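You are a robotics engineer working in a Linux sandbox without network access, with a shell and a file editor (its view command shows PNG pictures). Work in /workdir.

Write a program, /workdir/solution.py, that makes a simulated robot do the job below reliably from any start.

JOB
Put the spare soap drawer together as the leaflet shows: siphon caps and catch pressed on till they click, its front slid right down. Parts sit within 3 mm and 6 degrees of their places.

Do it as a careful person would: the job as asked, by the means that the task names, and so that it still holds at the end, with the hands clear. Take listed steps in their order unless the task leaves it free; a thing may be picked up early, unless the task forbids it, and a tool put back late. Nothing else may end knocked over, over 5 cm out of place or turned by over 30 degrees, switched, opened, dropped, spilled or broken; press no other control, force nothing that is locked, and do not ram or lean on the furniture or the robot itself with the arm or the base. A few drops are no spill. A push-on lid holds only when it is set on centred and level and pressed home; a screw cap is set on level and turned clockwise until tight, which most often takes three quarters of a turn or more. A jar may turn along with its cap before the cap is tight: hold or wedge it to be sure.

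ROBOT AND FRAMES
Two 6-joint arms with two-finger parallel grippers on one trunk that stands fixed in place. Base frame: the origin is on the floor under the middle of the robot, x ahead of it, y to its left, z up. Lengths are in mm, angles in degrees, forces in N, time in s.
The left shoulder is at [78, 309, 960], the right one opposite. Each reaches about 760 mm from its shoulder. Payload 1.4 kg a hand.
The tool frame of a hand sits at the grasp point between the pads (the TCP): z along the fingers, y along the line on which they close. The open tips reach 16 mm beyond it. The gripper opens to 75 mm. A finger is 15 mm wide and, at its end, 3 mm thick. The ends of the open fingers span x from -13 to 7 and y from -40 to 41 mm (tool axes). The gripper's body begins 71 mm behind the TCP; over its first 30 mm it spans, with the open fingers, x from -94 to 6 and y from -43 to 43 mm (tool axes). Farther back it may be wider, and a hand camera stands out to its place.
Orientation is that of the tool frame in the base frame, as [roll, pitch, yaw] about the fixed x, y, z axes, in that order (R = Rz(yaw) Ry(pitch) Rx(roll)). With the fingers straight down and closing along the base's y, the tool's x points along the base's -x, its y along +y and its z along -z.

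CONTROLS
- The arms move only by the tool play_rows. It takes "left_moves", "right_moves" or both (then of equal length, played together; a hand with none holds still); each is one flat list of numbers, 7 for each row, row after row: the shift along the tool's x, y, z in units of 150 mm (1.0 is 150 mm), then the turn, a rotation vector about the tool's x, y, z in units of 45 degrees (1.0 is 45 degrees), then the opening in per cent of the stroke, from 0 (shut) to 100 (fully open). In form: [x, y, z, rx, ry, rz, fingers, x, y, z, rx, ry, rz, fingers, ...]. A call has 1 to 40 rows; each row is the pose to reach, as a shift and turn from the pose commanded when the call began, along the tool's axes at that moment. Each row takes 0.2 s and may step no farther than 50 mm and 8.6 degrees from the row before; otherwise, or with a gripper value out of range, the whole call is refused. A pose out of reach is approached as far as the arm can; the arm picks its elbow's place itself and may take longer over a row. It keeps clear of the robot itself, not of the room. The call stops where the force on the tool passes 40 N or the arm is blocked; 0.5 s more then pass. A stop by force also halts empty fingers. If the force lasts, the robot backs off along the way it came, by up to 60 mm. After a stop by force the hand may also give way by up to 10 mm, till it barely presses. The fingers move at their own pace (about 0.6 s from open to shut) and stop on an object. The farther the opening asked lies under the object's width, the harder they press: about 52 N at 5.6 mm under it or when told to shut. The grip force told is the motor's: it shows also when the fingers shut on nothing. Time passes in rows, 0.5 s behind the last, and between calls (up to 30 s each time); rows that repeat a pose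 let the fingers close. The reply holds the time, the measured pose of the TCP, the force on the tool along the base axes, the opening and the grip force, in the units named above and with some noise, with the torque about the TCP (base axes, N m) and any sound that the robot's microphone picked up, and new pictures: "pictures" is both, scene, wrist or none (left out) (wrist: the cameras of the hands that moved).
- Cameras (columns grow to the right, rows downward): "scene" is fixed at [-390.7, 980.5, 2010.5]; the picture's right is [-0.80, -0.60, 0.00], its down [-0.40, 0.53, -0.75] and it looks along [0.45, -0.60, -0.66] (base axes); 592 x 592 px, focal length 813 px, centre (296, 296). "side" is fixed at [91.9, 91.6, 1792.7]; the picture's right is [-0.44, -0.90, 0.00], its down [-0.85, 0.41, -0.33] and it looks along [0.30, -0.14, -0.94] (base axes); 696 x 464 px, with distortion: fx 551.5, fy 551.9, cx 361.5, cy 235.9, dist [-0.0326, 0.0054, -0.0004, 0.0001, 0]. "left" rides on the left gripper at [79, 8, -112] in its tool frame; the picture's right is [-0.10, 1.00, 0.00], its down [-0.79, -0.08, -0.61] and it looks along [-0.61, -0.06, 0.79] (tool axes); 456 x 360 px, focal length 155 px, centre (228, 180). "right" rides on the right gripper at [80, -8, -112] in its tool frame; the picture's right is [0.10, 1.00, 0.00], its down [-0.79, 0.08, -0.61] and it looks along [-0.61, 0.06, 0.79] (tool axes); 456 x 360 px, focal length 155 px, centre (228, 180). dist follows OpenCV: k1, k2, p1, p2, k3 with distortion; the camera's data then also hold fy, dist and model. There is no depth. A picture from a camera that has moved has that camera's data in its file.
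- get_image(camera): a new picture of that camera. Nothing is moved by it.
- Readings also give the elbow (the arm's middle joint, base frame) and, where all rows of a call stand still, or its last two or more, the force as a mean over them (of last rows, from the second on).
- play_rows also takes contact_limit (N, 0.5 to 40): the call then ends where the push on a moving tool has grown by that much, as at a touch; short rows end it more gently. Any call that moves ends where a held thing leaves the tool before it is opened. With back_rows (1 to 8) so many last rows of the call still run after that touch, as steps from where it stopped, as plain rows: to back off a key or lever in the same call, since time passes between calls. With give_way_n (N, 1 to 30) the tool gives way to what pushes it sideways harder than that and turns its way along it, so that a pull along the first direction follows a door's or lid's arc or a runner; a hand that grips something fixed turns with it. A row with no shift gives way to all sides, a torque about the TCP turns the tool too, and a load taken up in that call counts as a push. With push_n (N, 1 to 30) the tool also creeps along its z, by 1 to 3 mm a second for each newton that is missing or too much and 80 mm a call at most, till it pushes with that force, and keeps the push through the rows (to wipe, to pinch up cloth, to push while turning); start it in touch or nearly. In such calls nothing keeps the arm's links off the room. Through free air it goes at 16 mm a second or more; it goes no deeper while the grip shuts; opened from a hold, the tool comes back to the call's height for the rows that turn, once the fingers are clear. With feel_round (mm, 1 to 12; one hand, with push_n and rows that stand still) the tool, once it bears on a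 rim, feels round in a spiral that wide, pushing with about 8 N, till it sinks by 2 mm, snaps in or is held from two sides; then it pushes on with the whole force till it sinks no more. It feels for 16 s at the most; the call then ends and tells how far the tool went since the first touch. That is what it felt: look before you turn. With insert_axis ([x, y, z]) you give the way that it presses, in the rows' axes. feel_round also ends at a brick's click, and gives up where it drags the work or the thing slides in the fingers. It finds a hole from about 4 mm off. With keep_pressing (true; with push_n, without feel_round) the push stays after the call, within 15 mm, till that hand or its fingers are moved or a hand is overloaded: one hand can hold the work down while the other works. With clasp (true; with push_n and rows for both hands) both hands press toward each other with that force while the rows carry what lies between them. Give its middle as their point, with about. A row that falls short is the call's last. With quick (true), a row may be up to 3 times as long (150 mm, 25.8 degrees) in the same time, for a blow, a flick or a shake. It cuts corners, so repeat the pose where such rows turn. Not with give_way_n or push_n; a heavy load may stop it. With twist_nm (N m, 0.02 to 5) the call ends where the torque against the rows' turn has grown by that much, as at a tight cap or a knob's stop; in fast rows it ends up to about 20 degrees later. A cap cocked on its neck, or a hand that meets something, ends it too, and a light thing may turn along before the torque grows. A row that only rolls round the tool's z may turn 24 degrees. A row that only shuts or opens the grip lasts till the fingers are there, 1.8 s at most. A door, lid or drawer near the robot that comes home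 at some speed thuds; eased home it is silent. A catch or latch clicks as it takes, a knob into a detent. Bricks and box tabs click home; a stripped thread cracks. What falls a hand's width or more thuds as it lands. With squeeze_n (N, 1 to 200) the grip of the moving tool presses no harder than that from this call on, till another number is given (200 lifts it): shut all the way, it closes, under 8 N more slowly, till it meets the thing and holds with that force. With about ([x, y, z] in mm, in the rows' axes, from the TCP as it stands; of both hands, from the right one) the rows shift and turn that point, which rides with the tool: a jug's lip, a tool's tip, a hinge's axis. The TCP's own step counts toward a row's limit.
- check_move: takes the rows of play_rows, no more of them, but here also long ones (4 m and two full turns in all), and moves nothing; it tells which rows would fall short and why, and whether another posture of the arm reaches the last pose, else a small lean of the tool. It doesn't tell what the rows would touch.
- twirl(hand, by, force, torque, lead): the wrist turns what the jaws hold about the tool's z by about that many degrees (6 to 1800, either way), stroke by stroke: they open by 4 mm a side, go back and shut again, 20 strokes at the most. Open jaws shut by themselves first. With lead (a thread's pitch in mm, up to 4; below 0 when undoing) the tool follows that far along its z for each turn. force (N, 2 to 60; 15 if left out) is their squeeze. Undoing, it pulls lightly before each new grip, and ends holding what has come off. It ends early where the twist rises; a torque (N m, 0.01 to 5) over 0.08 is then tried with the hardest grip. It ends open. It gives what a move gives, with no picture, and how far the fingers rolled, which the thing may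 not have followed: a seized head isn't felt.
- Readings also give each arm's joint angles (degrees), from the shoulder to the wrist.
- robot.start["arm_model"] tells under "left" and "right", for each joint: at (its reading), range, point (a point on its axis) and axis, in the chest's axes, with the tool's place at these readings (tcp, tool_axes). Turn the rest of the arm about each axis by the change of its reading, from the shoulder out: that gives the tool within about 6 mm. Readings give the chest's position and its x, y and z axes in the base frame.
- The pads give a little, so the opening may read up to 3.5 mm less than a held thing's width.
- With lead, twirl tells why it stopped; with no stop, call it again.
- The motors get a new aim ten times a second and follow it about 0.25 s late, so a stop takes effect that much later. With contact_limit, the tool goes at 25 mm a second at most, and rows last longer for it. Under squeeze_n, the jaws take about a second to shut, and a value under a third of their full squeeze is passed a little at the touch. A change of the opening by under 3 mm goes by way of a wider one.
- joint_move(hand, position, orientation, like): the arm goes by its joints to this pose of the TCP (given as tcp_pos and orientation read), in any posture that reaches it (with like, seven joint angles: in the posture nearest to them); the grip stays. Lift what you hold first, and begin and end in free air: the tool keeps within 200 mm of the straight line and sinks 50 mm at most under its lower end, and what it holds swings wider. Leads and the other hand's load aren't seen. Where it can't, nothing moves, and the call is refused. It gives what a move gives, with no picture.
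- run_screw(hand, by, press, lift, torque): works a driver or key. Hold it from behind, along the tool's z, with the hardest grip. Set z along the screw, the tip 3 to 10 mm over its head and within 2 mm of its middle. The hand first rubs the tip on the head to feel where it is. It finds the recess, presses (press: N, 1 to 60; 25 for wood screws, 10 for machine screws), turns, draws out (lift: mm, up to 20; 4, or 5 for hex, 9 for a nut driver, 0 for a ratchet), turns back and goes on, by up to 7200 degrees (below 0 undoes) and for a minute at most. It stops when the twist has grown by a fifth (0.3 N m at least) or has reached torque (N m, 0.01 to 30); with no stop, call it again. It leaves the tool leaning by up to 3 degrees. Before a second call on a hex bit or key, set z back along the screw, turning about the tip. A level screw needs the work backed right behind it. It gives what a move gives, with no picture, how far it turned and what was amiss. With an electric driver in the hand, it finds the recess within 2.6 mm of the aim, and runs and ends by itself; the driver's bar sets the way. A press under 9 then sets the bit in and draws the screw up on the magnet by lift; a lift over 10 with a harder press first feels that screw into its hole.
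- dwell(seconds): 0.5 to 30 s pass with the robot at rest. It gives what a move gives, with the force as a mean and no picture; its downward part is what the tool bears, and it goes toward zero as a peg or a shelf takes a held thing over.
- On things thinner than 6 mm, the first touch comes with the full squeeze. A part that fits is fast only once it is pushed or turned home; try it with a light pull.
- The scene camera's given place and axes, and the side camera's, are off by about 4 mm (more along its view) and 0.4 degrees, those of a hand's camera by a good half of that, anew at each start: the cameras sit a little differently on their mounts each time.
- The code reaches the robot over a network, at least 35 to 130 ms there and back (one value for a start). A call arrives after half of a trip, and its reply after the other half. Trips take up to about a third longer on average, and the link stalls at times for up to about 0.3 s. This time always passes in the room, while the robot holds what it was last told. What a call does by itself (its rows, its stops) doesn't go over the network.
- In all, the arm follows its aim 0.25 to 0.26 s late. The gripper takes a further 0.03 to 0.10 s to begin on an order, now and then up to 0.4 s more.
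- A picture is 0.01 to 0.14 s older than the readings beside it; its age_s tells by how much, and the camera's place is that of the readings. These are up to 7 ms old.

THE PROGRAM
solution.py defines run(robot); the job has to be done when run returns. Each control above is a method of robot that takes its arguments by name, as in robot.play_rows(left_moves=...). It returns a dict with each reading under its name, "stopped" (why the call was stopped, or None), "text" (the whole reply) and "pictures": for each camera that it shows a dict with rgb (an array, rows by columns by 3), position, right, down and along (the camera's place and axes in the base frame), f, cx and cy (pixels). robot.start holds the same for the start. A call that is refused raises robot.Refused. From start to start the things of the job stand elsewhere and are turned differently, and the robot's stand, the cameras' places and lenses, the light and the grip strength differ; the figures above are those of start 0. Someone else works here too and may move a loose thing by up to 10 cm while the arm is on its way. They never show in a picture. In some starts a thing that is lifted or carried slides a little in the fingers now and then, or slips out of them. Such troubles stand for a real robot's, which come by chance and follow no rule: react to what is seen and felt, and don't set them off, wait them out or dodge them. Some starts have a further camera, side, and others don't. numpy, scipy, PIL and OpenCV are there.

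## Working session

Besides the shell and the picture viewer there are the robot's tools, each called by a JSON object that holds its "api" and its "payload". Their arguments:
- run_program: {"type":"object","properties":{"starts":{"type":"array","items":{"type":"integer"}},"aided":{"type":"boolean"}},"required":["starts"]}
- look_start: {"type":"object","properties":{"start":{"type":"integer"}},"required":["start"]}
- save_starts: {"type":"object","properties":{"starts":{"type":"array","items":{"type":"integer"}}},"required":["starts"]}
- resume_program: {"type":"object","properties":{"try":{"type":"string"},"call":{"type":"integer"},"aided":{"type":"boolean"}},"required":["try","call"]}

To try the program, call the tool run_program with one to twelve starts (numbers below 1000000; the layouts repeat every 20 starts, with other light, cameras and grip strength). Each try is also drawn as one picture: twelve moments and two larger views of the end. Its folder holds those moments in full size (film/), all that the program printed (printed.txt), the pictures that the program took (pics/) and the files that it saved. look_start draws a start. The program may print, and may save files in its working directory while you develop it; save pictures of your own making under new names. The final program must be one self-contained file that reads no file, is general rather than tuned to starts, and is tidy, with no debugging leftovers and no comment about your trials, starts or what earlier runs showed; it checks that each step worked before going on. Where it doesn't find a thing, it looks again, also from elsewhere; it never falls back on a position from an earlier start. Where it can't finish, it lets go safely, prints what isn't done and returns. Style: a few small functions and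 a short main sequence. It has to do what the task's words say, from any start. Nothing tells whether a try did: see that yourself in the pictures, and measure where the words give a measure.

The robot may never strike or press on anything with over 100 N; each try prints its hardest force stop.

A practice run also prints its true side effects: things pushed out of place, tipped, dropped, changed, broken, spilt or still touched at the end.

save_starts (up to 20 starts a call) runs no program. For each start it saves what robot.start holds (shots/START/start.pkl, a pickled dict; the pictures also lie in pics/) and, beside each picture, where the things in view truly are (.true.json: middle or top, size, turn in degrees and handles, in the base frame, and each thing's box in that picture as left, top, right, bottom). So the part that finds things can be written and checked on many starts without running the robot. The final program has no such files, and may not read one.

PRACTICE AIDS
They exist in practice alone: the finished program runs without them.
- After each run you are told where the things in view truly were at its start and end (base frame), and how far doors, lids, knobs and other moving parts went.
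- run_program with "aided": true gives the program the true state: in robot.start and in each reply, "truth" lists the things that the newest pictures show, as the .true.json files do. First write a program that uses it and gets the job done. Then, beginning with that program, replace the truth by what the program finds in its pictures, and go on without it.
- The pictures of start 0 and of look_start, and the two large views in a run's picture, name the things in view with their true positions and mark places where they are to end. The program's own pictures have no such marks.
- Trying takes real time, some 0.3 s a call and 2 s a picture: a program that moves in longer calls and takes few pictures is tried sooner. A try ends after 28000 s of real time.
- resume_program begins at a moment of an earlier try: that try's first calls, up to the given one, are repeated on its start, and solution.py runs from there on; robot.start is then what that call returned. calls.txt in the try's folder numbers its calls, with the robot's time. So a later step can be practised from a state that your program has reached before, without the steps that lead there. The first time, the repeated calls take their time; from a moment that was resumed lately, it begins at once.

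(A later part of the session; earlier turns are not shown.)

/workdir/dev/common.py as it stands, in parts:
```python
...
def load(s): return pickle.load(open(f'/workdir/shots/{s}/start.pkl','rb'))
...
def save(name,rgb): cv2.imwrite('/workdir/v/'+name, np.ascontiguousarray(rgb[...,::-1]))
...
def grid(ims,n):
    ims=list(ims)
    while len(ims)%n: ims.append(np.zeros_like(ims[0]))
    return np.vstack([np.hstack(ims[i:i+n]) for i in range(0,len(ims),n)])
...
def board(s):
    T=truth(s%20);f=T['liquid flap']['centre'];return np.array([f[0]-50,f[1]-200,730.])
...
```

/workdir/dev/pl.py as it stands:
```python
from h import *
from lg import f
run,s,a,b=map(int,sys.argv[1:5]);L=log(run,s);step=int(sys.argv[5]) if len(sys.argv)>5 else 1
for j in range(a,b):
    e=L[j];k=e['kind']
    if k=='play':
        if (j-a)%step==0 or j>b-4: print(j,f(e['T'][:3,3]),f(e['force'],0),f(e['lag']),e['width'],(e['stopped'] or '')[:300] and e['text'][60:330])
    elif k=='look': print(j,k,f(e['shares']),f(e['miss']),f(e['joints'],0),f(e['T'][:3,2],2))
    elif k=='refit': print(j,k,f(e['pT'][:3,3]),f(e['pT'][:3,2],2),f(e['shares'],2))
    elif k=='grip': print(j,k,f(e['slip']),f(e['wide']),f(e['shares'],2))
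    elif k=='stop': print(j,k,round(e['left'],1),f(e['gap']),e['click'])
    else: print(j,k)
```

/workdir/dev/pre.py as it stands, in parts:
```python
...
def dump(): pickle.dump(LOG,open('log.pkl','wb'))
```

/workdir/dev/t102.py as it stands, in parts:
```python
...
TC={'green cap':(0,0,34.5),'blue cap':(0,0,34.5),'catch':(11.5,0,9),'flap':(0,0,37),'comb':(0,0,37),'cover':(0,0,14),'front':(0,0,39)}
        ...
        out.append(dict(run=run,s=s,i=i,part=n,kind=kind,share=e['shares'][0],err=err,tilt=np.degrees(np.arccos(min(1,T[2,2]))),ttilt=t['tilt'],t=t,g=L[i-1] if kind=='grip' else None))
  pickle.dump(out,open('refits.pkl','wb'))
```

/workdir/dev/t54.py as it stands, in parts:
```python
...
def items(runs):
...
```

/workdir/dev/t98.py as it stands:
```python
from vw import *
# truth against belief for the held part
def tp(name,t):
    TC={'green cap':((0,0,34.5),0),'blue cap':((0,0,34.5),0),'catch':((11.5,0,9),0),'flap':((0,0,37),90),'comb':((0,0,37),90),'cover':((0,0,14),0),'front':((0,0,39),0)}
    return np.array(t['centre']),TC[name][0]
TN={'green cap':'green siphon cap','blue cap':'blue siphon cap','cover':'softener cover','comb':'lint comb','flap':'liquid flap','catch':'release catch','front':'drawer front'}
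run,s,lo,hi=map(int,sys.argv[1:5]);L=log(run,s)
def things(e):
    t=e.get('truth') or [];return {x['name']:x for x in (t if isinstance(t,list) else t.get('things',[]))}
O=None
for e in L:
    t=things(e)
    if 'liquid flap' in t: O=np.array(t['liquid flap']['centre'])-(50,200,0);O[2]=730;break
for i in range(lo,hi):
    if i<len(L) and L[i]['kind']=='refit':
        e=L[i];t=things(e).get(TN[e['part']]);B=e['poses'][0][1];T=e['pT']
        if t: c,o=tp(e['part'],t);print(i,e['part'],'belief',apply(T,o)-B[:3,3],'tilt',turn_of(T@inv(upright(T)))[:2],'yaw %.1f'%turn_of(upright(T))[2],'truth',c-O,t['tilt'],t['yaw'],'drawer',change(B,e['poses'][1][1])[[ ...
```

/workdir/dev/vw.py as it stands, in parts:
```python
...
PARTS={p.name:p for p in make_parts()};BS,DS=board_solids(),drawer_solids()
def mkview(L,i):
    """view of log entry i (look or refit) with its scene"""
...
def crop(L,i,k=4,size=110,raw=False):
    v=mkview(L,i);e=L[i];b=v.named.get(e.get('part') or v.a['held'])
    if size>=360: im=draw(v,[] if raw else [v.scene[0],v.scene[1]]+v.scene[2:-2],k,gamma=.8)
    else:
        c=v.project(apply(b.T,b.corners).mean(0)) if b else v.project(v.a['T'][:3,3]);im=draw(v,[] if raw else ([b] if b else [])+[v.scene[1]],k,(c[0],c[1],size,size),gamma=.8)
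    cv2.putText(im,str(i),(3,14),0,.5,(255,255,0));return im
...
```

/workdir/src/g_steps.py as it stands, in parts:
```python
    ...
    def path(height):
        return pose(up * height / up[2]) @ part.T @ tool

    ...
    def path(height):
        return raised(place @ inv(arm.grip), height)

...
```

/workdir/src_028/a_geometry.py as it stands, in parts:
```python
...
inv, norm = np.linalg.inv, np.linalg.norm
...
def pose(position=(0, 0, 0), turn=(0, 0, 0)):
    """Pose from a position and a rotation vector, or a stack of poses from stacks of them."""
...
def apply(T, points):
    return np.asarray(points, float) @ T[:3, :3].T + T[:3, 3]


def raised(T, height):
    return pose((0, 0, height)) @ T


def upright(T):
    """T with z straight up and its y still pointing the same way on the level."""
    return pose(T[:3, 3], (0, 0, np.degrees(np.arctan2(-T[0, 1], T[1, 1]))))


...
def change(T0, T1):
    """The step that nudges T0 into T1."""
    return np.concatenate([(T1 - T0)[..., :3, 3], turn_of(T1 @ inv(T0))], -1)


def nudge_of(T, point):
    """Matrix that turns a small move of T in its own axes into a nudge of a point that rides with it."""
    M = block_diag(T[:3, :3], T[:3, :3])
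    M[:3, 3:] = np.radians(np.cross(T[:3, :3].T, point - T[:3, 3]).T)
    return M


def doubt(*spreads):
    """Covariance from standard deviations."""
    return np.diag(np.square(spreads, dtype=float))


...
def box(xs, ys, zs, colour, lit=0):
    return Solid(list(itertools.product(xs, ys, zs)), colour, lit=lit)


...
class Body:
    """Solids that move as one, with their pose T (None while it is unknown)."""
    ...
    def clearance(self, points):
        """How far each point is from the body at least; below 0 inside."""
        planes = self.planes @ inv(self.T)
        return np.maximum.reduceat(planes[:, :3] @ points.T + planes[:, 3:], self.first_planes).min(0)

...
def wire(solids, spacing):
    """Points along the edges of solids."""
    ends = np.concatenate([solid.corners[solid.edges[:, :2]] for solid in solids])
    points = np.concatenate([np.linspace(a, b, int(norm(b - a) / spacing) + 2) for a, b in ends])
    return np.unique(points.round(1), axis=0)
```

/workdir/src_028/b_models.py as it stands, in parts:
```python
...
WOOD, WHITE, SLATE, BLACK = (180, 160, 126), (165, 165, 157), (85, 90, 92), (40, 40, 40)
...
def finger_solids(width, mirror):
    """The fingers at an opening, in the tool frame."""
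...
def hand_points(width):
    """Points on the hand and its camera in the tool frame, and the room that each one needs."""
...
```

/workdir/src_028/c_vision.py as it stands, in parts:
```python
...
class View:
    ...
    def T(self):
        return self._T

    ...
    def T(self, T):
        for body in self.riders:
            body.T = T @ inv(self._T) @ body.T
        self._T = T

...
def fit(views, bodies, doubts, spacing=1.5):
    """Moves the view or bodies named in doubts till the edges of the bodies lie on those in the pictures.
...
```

```bash
cd /workdir/dev && cat > t103.py <<'E'
# check_grip offline with more hypotheses
from t102 import *
R=[x for x in pickle.load(open('refits.pkl','rb')) if x['kind']=='grip' and x['run'] not in (20,21,22,23,24,25,26)][int(sys.argv[1])::2]
H=[(0,(2,.5,.7,.3,.5,.3)),(6,(1.2,.5,1.5,.5,6,.5)),(0,(3,.5,1,.5,8,.5)),(0,(3,.5,.7,.3,12,.3))]
key=None;out=[]
for x in R:
    if key!=(x['run'],x['s']): key=(x['run'],x['s']);L=log(*key);O=board(x['s'])
    v=mkview(L,x['i']);g=x['g'];P=PARTS[x['part']];v.scene[:]=[P if b is v.named[x['part']] else b for b in v.scene]
    step=g['slip'];G=g['grip'].copy();G[:3,3]-=step[:3];G[:3,:3]=pose(turn=-step[3:])[:3,:3]@G[:3,:3]
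    row=[]
    for slide,sp in H:
        P.T=start=raised(g['T']@G,-slide);lever=nudge_of(upright(g['T']),start[:3,3])
        spread=lever@doubt(*sp)@lever.T+doubt(0,0,0,0,0,4*P.clicks)
        f=fit([v],[P],{P:spread},1);st=change(start,P.T)
        err=apply(P.T,TC[x['part']])-v.scene[0].T[:3,3]-(x['t']['centre']-O)
        row.append((f.shares[0],st@inv(spread)@st,*err,np.degrees(np.arccos(min(1,P.T[2,2])))-x['ttilt']))
    out.append((x['run'],x['s'],x['i'],x['part'],np.array(row)))
pickle.dump(out,open(f'grips{sys.argv[1]}.pkl','wb'))
E
(python t103.py 0 & python t103.py 1; wait); cat > t104.py <<'E'
import pickle,numpy as np
np.set_printoptions(suppress=True,linewidth=200,precision=2)
R=pickle.load(open('grips0.pkl','rb'))+pickle.load(open('grips1.pkl','rb'));R.sort(key=lambda r:r[:3]);print(len(R))
def pick(r,hc): return np.argmax(r[4][:,0]-.01*r[4][:,1]-np.array(hc))
cost=lambda e:np.linalg.norm(e[2:]*[1,1,.7,.5])
for hc in ([0,.1,9,9],[0,.1,.1,9],[0,.1,9,.1],[0,.1,.15,9],[0,.1,9,.15],[0,.15,.1,9],[0,.13,.1,9]):
    c=np.array([cost(r[4][pick(r,hc)]) for r in R]);print(hc,c.mean().round(2),(c>3).sum(),(c>4).sum(),(c>6).sum(),np.bincount([pick(r,hc) for r in R]))
for r in R:
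    a,b=pick(r,[0,.1,9,9]),pick(r,[0,.1,.1,9])
    if a!=b or a: print(r[:4],a,b,r[4][0],r[4][b])
E
python t104.py
```

```text
608
[0, 0.1, 9, 9] 1.88 58 38 22 [601   7]
[0, 0.1, 0.1, 9] 1.84 56 36 18 [592   6  10]
[0, 0.1, 9, 0.1] 1.85 55 36 18 [592   5   0  11]
[0, 0.1, 0.15, 9] 1.88 59 39 21 [600   6   2]
[0, 0.1, 9, 0.15] 1.88 59 39 21 [599   6   0   3]
[0, 0.15, 0.1, 9] 1.84 55 35 18 [597   0  11]
[0, 0.13, 0.1, 9] 1.84 55 35 18 [596   2  10]
(27, 3002, 60, 'green cap') 0 2 [ 0.72  0.85  0.8   3.22 -0.31 -3.49] [ 0.84  0.51  0.96  1.07 -0.37 -0.36]
(27, 3002, 191, 'green cap') 0 2 [ 0.74  0.41  0.57  3.41  0.42 -3.71] [ 0.86  0.71  0.52  1.1  -0.08  0.82]
(27, 3007, 886, 'front') 0 2 [ 0.63  4.16 -0.31 -0.17  7.03 -0.89] [0.73 2.87 1.44 0.13 7.58 3.01]
(27, 3007, 929, 'front') 1 1 [ 0.62  3.92 -0.57  0.3   7.4   0.11] [ 0.7   0.62 -0.26  0.63  1.52  0.53]
(27, 3008, 523, 'catch') 1 2 [ 0.6   1.79  0.51 -1.12  3.05 -1.54] [ 0.84  0.62  0.45 -3.82  3.47  3.19]
(27, 3016, 572, 'catch') 0 2 [ 0.54  0.7   0.22 -1.69  0.04 -0.46] [ 0.67  0.66  0.21 -1.4  -0.42  0.69]
(28, 5000, 314, 'cover') 1 1 [ 0.66 10.75 -0.11  0.6   1.18 -2.85] [ 0.76  3.37 -0.05  0.16 -0.53 -0.12]
(28, 5011, 225, 'cover') 1 1 [ 0.67  5.86  0.18 -1.51  1.18 -2.15] [ 0.76  0.85  0.39 -1.78 -2.34 -2.55]
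(28, 5011, 236, 'cover') 1 1 [ 0.63  1.98  0.57 -2.19 -1.4  -2.64] [ 0.81  7.65 -0.09 -2.42 -4.36 -2.58]
(28, 5011, 608, 'catch') 0 2 [  0.47   0.18   1.28   6.68  -0.02 -28.65] [  0.6    1.73   1.24   5.58  -0.79 -23.17]
(28, 5014, 392, 'cover') 1 1 [ 0.73 10.07  1.05  0.75  2.1  -0.53] [ 0.77  2.43  1.11  0.4  -0.2   0.66]
(28, 5016, 740, 'front') 1 1 [ 0.6   3.15  2.5  -0.56 -0.5   0.54] [ 0.72  3.26  0.69 -0.31 -6.58  0.64]
(28, 5019, 612, 'catch') 0 2 [ 0.68  3.19  0.36  5.43 -4.   -9.62] [ 0.81  5.05  0.43  2.27 -2.28  2.14]
(28, 5019, 633, 'catch') 0 2 [  0.68   3.08   0.73   4.52  -3.84 -10.9 ] [ 0.82  2.29  0.7   0.82 -3.05 -3.62]
(28, 5019, 687, 'catch') 0 2 [ 0.67  3.09  0.44  4.25 -4.45 -9.89] [ 0.8   4.87  0.47  1.44 -2.71  1.49]
(28, 5019, 712, 'catch') 0 2 [ 0.54  2.28  1.41 -6.22 -3.77 -9.83] [ 0.84  4.34  0.65 -3.99 -1.98 -0.66]
```

```bash
cd /workdir/dev && python pl.py 28 5004 482 503; python pl.py 28 5004 528 541; python pl.py 27 3007 557 570; python t98.py 28 5004 479 560; python vw.py 28 4 120 3 5004:483,492,523,532; python lg.py 28 5004 1 479 560
```

```text
482 look [0.7 0.9] [3.2 -1.3 0.6 0.9 -0.6 0.0] [0 16 134 26 92 39] [0.06 -0.04 -1.00]
483 refit [306.0 -281.2 730.0] [0.00 -0.00 1.00] [0.92]
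484 [304.8 -278.6 772.7] [0 0 2] [0.1 0.7 -0.0 -0.2 0.4 -0.2] 30.6 
485 [302.1 -279.5 769.3] [-2 -1 0] [0.0 0.3 -0.0 -0.3 0.1 -0.2] 30.6 
486 [304.8 -279.8 769.7] [0 -0 -1] [0.0 -0.7 0.1 0.0 -0.1 -0.2] 30.6 
487 [304.3 -279.6 770.4] [2 -0 -0] [-0.0 -0.6 0.1 -0.0 -0.2 -0.2] 30.6 
488 settle
489 [302.6 -279.9 764.5] [-0 -1 1] [-0.0 0.3 0.2 -0.3 -0.3 -0.2] 30.6 
490 [304.1 -278.7 760.1] [0 0 0] [-0.0 0.6 0.2 -0.5 -0.1 -0.3] 30.6 
491 [302.8 -279.0 754.6] [-2 -0 2] [-0.2 0.1 0.3 -0.4 -0.3 -0.4] 30.6 
492 [302.6 -279.6 754.3] [-1 -0 3] [-0.2 0.7 0.3 -0.7 -0.4 -0.5] 30.6 
493 [303.1 -280.4 753.9] [-2 1 5] [-0.1 0.9 0.4 -1.2 -0.6 -0.5] 30.6 
494 look [1.0 1.0] [0.0 0.0 0.0 0.0 0.0 0.0] [0 24 136 18 93 38] [0.05 -0.04 -1.00]
495 refit [306.4 -281.4 730.0] [0.00 -0.00 1.00] [0.67]
496 [303.2 -280.3 753.6] [-2 1 6] [-0.1 1.0 0.5 -1.5 -1.0 -0.6] 30.6 
497 [303.5 -280.6 753.5] [-1 1 7] [-0.1 1.2 0.6 -1.9 -1.3 -0.7] 30.6 
498 [303.7 -280.8 753.2] [-2 2 8] [-0.1 1.3 0.7 -2.1 -1.6 -0.9] 30.6 
499 settle
500 [304.0 -280.6 752.7] [-2 1 11] [-0.2 1.8 0.7 -2.6 -2.0 -1.0] 30.7 
501 settle
502 trouble
528 [301.3 -277.4 757.9] [-1 -1 -0] [-0.1 0.2 0.3 -0.6 0.1 -0.4] 30.3 
529 [304.2 -278.2 755.7] [0 -1 1] [-0.1 0.4 0.3 -0.3 0.0 -0.3] 30.3 
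530 [302.9 -278.3 753.9] [-0 -0 1] [-0.1 0.5 0.1 -0.1 0.0 -0.1] 30.3 
531 look [1.0 1.0] [0.0 0.0 0.0 0.0 0.0 0.0] [1 24 136 17 93 38] [0.06 -0.04 -1.00]
532 refit [305.1 -280.2 730.3] [0.00 -0.00 1.00] [0.81]
533 settle
534 [302.3 -280.0 752.3] [-1 -0 2] [0.1 0.8 0.0 -0.4 -0.3 -0.2] 30.3 
535 [302.4 -280.0 751.8] [-2 2 5] [0.1 1.1 0.1 -0.7 -0.8 -0.2] 30.3 
536 [302.4 -280.1 751.2] [-3 1 9] [-0.0 1.5 0.1 -1.3 -1.4 -0.3] 30.3 
537 settle
538 [301.9 -279.0 749.5] [-2 -1 4] [-0.2 0.9 0.4 -1.3 -1.2 -0.3] 16.9 
539 shut
540 [298.9 -279.1 775.4] [0 -0 -2] [-0.0 -0.8 -0.4 0.6 -0.1 -0.0] 16.9 
557 [316.7 -114.2 758.1] [-2 2 0] [-0.1 0.6 -0.3 -0.1 -0.5 -0.5] 29.9 
558 look [1.0 1.0] [0.0 0.0 0.0 0.0 0.0 0.0] [58 54 76 32 79 -27] [0.00 -0.34 -0.94]
559 refit [316.9 -117.7 731.3] [0.00 0.00 1.00] [0.86]
560 settle
561 [317.4 -114.9 757.9] [0 -0 2] [-0.1 0.7 0.0 -0.5 -0.3 -0.0] 29.9 
562 [317.4 -115.8 757.1] [-0 2 3] [-0.1 1.2 -0.6 0.4 -0.1 0.1] 29.8 
563 [318.2 -114.7 757.3] [-0 1 2] [-0.0 1.4 -0.5 0.4 -0.0 0.2] 29.8 
564 [316.9 -115.4 757.2] [-2 3 2] [-0.1 1.6 -0.3 0.3 0.1 0.2] 29.8 
565 [317.8 -114.9 756.9] [-1 2 4] [-0.0 1.8 -0.2 0.3 0.2 0.2] 29.8 
566 [318.0 -114.7 757.0] [-2 2 4] [0.0 1.8 0.3 -0.2 0.3 0.2] 29.8 
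567 [317.7 -115.1 756.9] [-1 2 7] [0.0 1.9 0.5 -0.3 0.4 0.2] 29.9 
568 settle
569 trouble
483 catch belief [ -39.57 -195.52    9.6 ] tilt [0.08 0.08] yaw 143.7 truth [ -40. -194.    9.] 0 143.0 drawer [ 0.25 -1.74  0.15]
495 catch belief [ -39.2  -195.74    9.65] tilt [0.06 0.04] yaw 143.9 truth [ -40. -194.    9.] 0 143.0 drawer [ 0.25 -1.74  0.15]
523 catch belief [ -39.57 -194.32    9.71] tilt [0.1  0.09] yaw 143.4 truth [ -40. -194.    9.] 0 143.0 drawer [ 0.41 -0.65  0.02]
532 catch belief [ -40.45 -194.59    9.91] tilt [0.07 0.04] yaw 143.8 truth [ -40. -194.    9.] 0 143.0 drawer [ 0.41 -0.65  0.02]
546 catch belief [ 41.05 105.39 103.77] tilt [-0.78 -0.43] yaw -88.7 truth [ 40. 104. 106.] 1 -88.0 drawer [ 0.67 -0.61  0.07]
559 catch belief [ 36.5  112.19  77.26] tilt [0.12 0.2 ] yaw -90.4 truth [ 36. 111.  79.] 0 -89.0 drawer [ 1.01 -0.74  0.09]
== start 5004 t 942 cpu 159

#479 catch r4: L482[0.7 0.9][3.2 -1.3 0.6] r483:0.92 L494[1.0 1.0][0.0 0.0 0.0] r495:0.67 U501[-0.2 1.1 -4.4] TROUBLE502 the hand is caught on something L511[0.8 0.9][-3.0 -1.4 1.1] L513[0.9 0.8][1.8 0.4 -1.6] L515[0.9 0.8][-0.7 0.3 -0.6] F516catch:0.92
#519 catch r7: L522[0.8 0.9][0.2 0.6 -1.7] r523:0.91 L531[1.0 1.0][0.0 0.0 0.0] r532:0.81 U537[0.1 1.7 -2.6] w16.9 L544[0.9 1.0][-0.9 -3.2 -1.4] g545[0.4 -0.1 -0.1][1.6 4.2 5.5][0.86 0.71] r546:0.86 L557[0.9 0.9][-0.9 0.1 -0.3] g558[0.3 -0.1 -0.2][-3.1 3.1 -4.7][0.88 0.78] r559:0.88Traceback (most recent call last):
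  File "/workdir/dev/vw.py", line 24, in <module>
    for i in ii.split(','): ims.append(crop(L,int(i.rstrip('r')),k,size,i.endswith('r')))
                                       ~~~~^^^^^^^^^^^^^^^^^^^^^^^^^^^^^^^^^^^^^^^^^^^^^
  File "/workdir/dev/vw.py", line 15, in crop
    v=mkview(L,i);e=L[i];b=v.named.get(e.get('part') or v.a['held'])
  File "/workdir/dev/vw.py", line 7, in mkview
    a=L[j];sc=[];v=View(dict(rgb=e['rgb'],f=e['f'],cx=e['centre'][0],cy=e['centre'][1]),e['cam'],sc);v.named={}
                                 ~^^^^^^^
KeyError: 'rgb'
```

```bash
cd /workdir/dev && cat > t105.py <<'E'
# where are the obstacles, in the tool frame, when the hand stalls during a pick
from t102 import *
def scene_at(L,i):
    while 'poses' not in L[i]: i-=1
    return mkview(L,i)
for d in sorted(glob.glob('/workdir/runs/*')):
    run=int(d.split('/')[-1][:3]);s=int(d.split('start')[-1])
    if run not in (17,19,27,28) or not os.path.exists(d+'/log.pkl'): continue
    L=pickle.load(open(d+'/log.pkl','rb'))
    for i,e in enumerate(L):
        if e['kind']=='plan': name=e['name']
        last=e['kind']=='settle' and e['held'] is None and (L[i+1]['kind']=='trouble' or i+2<len(L) and L[i+2]['kind']=='shut')
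        if last or e['kind']=='trouble' and 'finger came' in e['why']:
            v=scene_at(L,i);w=e['width'];pts,room=hand_points(round(w));best=None
            for n,b in v.named.items():
                if n==name or b in v.scene[-2:] or b is v.scene[0]: continue
                P=apply(inv(e['T'])@b.T,wire(b.solids,3));H=Body(finger_solids(w,1)+[box((-94,8),(-50,50),(-180,-71),BLACK),box((-75,8),(-w/2-23,w/2+23),(-71,-52),BLACK)],np.eye(4))
                c=H.clearance(P);k=c.argmin()
                if best is None or c[k]<best[0]: best=(c[k],n,P[k])
            stalled=e['force'][2]>4.5
            if stalled or best[0]<12: print(run,s,i,name,'STALL' if stalled else '     ',e['force'].round(),e['gap'][:3].round(1) if last else '', 'w',round(w),'tips %.1f'%(apply(e['T'],pts)[:,2].min()-v.scene[0].T[2,3]),'clear %.1f'%best[0],best[1],best[2].round(),e['side'])
E
python t105.py
```

```text
17 1010 238 cover       [ 2.  2. -1.] [0.2 0.2 0.4] w 45 tips 3.6 clear 3.5 comb [ 11. -50. -55.] right
17 1010 452 cover       [-3. -1.  0.] [0.1 0.3 0.9] w 17 tips 58.9 clear 4.5 blue cap [-21.   4.   3.] right
17 1010 545 cover       [ 3.  0. -1.] [-0.4 -0.1  0.1] w 17 tips 63.2 clear 2.9 blue cap [ 8. -6. 15.] right
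17 1010 588 cover       [-0.  1.  0.] [-0.6 -0.2 -0.8] w 17 tips 62.9 clear 4.3 blue cap [10.  4. 16.] right
17 1010 635 cover       [ 2. -0.  1.] [-1.   0.8 -1. ] w 16 tips 56.3 clear 4.6 blue cap [11.  5. 21.] right
17 1010 675 cover       [-3.  0.  1.] [ 0.4  0.1 -0. ] w 17 tips 60.2 clear -0.6 blue cap [-19.  10.  -1.] right
17 1010 766 cover       [-2.  0. -0.] [0.9 0.3 0.4] w 17 tips 58.1 clear 6.1 blue cap [-19.   3.   9.] right
17 1011 525 catch       [ 1. -4.  0.] [-0.1  0.2 -0.2] w 52 tips 5.6 clear 11.5 front [-85.  58. -41.] left
17 1019 646 catch STALL [ 2. -0.  8.] [ 0.8 -0.3 -0.9] w 31 tips 4.1 clear 18.7 front [-111.  -39.  -52.] right
17 1019 721 catch STALL [ 1. -1.  8.] [-0.9 -0.3 -1. ] w 30 tips 4.3 clear 19.3 front [-108.  -41.  -52.] right
17 1021 967 catch       [-2.  0. -0.] [ 0.3 -0.4 -0.7] w 30 tips 6.0 clear 9.9 front [-53. -25. -21.] right
19 2001 661 catch       [ 0.  1. -1.] [-0.4 -0.2 -0.2] w 30 tips 5.2 clear 10.1 front [-55. -26. -23.] right
19 2004 487 catch STALL [-5.  1.  9.] [ 1.1  3.6 -3.7] w 31 tips 5.9 clear 4.1 front [-79. -42. -50.] right
19 2004 527 catch STALL [-2.  0.  8.] [-0.6  1.4 -2. ] w 30 tips 3.9 clear 6.9 front [-82. -44. -49.] right
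19 2011 481 catch       [-1. -0.  4.] [-0.  -0.1 -0.4] w 30 tips 2.9 clear 6.5 front [-98. -56. -65.] right
19 2013 576 catch       [-1. -0.  1.] [ 0.4 -0.1 -0.4] w 30 tips 2.9 clear 11.4 front [ 18. -61. -61.] right
19 2013 624 catch       [0. 0. 0.] [-0.3  0.4  0.1] w 30 tips -5.8 clear 10.8 front [-32. -61. -60.] right
19 2019 478 catch STALL [ 1. -0. 13.] [-1.4 -0.3 -6.6] w 30 tips 9.4 clear 23.2 front [-95.  59. -29.] right
19 2019 516 catch STALL [-3. -2.  9.] [ 0.4 -0.6 -3.2] w 30 tips 5.8 clear 20.4 front [-107.   69.  -51.] right
27 3002 596 catch STALL [-1.  1.  9.] [-1.8  0.8 -3.1] w 30 tips 5.6 clear 6.6 front [-80. -44. -49.] right
27 3007 568 catch STALL [-1.  2.  7.] [-0.9  1.8 -4.2] w 30 tips 9.5 clear 5.7 front [-60.  23. -34.] left
27 3007 619 catch STALL [-1.  2.  8.] [-0.7  0.7 -3. ] w 30 tips 8.4 clear 6.3 front [-60.  25. -34.] left
27 3020 754 front STALL [ 0. -1.  5.] [-0.2 -0.2 -0.8] w 28 tips 54.8 clear 60.4 34 [-21.  78.  17.] right
27 3021 535 catch       [ 0.  1. -1.] [-0.4 -0.   0.1] w 30 tips 4.8 clear 9.1 front [-68. -26. -37.] right
27 3033 599 catch STALL [-3.  2.  7.] [ 0.9 -1.4 -1.3] w 30 tips -6.9 clear 25.6 34 [-22. -75. -45.] left
28 5004 501 catch STALL [-2.  1. 11.] [-0.2  1.1 -4.4] w 31 tips 6.8 clear 4.9 front [-79. -43. -48.] right
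28 5004 537 catch STALL [-3.  1.  9.] [ 0.1  1.7 -2.6] w 30 tips 5.2 clear 5.1 front [-79. -43. -47.] right
28 5011 467 catch STALL [ 1. -0.  8.] [-1.5 -0.2 -0.8] w 31 tips 3.6 clear 6.2 front [-100.  -56.  -65.] right
28 5011 516 catch STALL [-3.  1.  8.] [ 1.3 -0.2 -1. ] w 30 tips -6.4 clear 12.7 front [-83.  51. -40.] right
28 5015 579 front STALL [ 2. -2.  7.]  w 25 tips 58.8 clear 142.8 34 [ 179. -128.  114.] right
28 5016 731 front STALL [0. 0. 5.] [-0.5  0.1 -0.4] w 28 tips 53.4 clear 126.9 34 [-220.  177.   28.] right
28 5019 499 catch STALL [-1. -0.  8.] [-1.3  0.1 -1.5] w 31 tips 11.4 clear 30.6 front [-106.   68.  -26.] right
28 5019 767 catch       [-1.  1.  1.] [ 0.6  0.  -0.1] w 30 tips 4.1 clear 12.0 34 [ 20.  48. -43.] right
```

```bash
cd /workdir/dev && python t98.py 28 5015 563 640; python t98.py 28 5016 25 80; python t98.py 28 5016 643 720; python - <<'E'
from vw import *
for s in (5015,5016,5004):
  L=log(28,s)
  for i,e in enumerate(L):
    if e['kind']=='find' and e['part']=='front': print(s,i,round(e['share'],2),round(e['unsure'],2),e['pT'] is not None and change(e['poses'][0][1],e['pT']))
L=log(28,5016)
ims=[crop(L,i,1,360) for i in (4,6,8,10,19,28)]
L=log(28,5015)
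ims+=[crop(L,i,1,360) for i in (13,33,567)]
save('a.png',grid(ims,3))
E
```

```text
567 front belief [  12.43 -311.76   39.58] tilt [-0.52  0.35] yaw 84.5 truth [  11. -310.   39.] 0 84.0 drawer [ 0.2  -0.16  0.03]
599 front belief [  12.05 -309.99   40.17] tilt [-0.29  0.18] yaw 84.5 truth [  12. -310.   39.] 0 84.0 drawer [ 0.98  0.36 -0.08]
609 front belief [  11.9  -311.25   39.9 ] tilt [-0.38  0.2 ] yaw 84.3 truth [  12. -310.   39.] 0 84.0 drawer [ 0.98  0.36 -0.08]
623 front belief [  44.8  -421.71   61.08] tilt [ 0.3  -0.78] yaw -10.3 truth [  45. -422.   62.] 2 -10.0 drawer [ 0.98  0.36 -0.08]
29 green cap belief [   5.17 -198.79   34.56] tilt [-0.01  0.05] yaw 0.0 truth [   5. -200.   34.] 0 -90.0 drawer [0.5  5.26 0.01]
42 green cap belief [   5.37 -199.     34.5 ] tilt [0.03 0.08] yaw 0.0 truth [   5. -200.   34.] 0 -90.0 drawer [0.5  5.26 0.01]
59 green cap belief [ 42.9   62.59 113.79] tilt [ 0.1  -0.99] yaw 59.8 truth [ 42.  59. 113.] 1 -60.0 drawer [ 0.49  5.14 -0.04]
75 green cap belief [36.41 66.   80.42] tilt [-0.34  0.21] yaw 61.4 truth [36. 62. 79.] 1 -60.0 drawer [ 0.58  4.99 -0.08]
647 front belief [  -9.98 -304.33   35.12] tilt [-1.92  0.67] yaw 88.2 truth [ -10. -303.   39.] 0 89.0 drawer [ 1.13  0.84 -0.11]
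668 front belief [  -9.84 -304.11   40.48] tilt [0.28 0.28] yaw 88.1 truth [ -10. -303.   39.] 0 89.0 drawer [ 1.43  0.76 -0.18]
678 front belief [ -10.79 -304.46   41.11] tilt [0.25 0.21] yaw 87.9 truth [ -10. -303.   39.] 0 89.0 drawer [ 1.43  0.76 -0.18]
694 front belief [ -49.24 -399.94   60.28] tilt [-0.26 -0.44] yaw -40.6 truth [ -49. -401.   58.] 1 -41.0 drawer [ 1.43  0.76 -0.18]
712 front belief [ -49.03 -400.91   29.27] tilt [-0.09 -0.18] yaw -41.9 truth [ -51. -402.   29.] 0 -42.0 drawer [ 1.43  0.76 -0.18]
5015 13 0.83 0.8 False
5015 23 0 1.0 False
5015 33 0.69 0.01 [  11.38 -311.56   -0.18   -0.11    0.66   84.38]
5015 592 0.85 0.67 [  11.59 -310.26    0.97    0.12    0.2    84.47]
5016 13 0.58 0.72 [  -1.36 -295.35  -10.17    0.24   -1.18   89.29]
5016 661 0.83 0.53 [  -9.84 -303.16    1.03    0.52   -0.07   88.82]
5004 13 0.8 0.81 False
5004 23 0 1 False
5004 32 0.62 0.18 [   0.69 -284.34   -0.73   -0.19   -0.97  -90.33]
```

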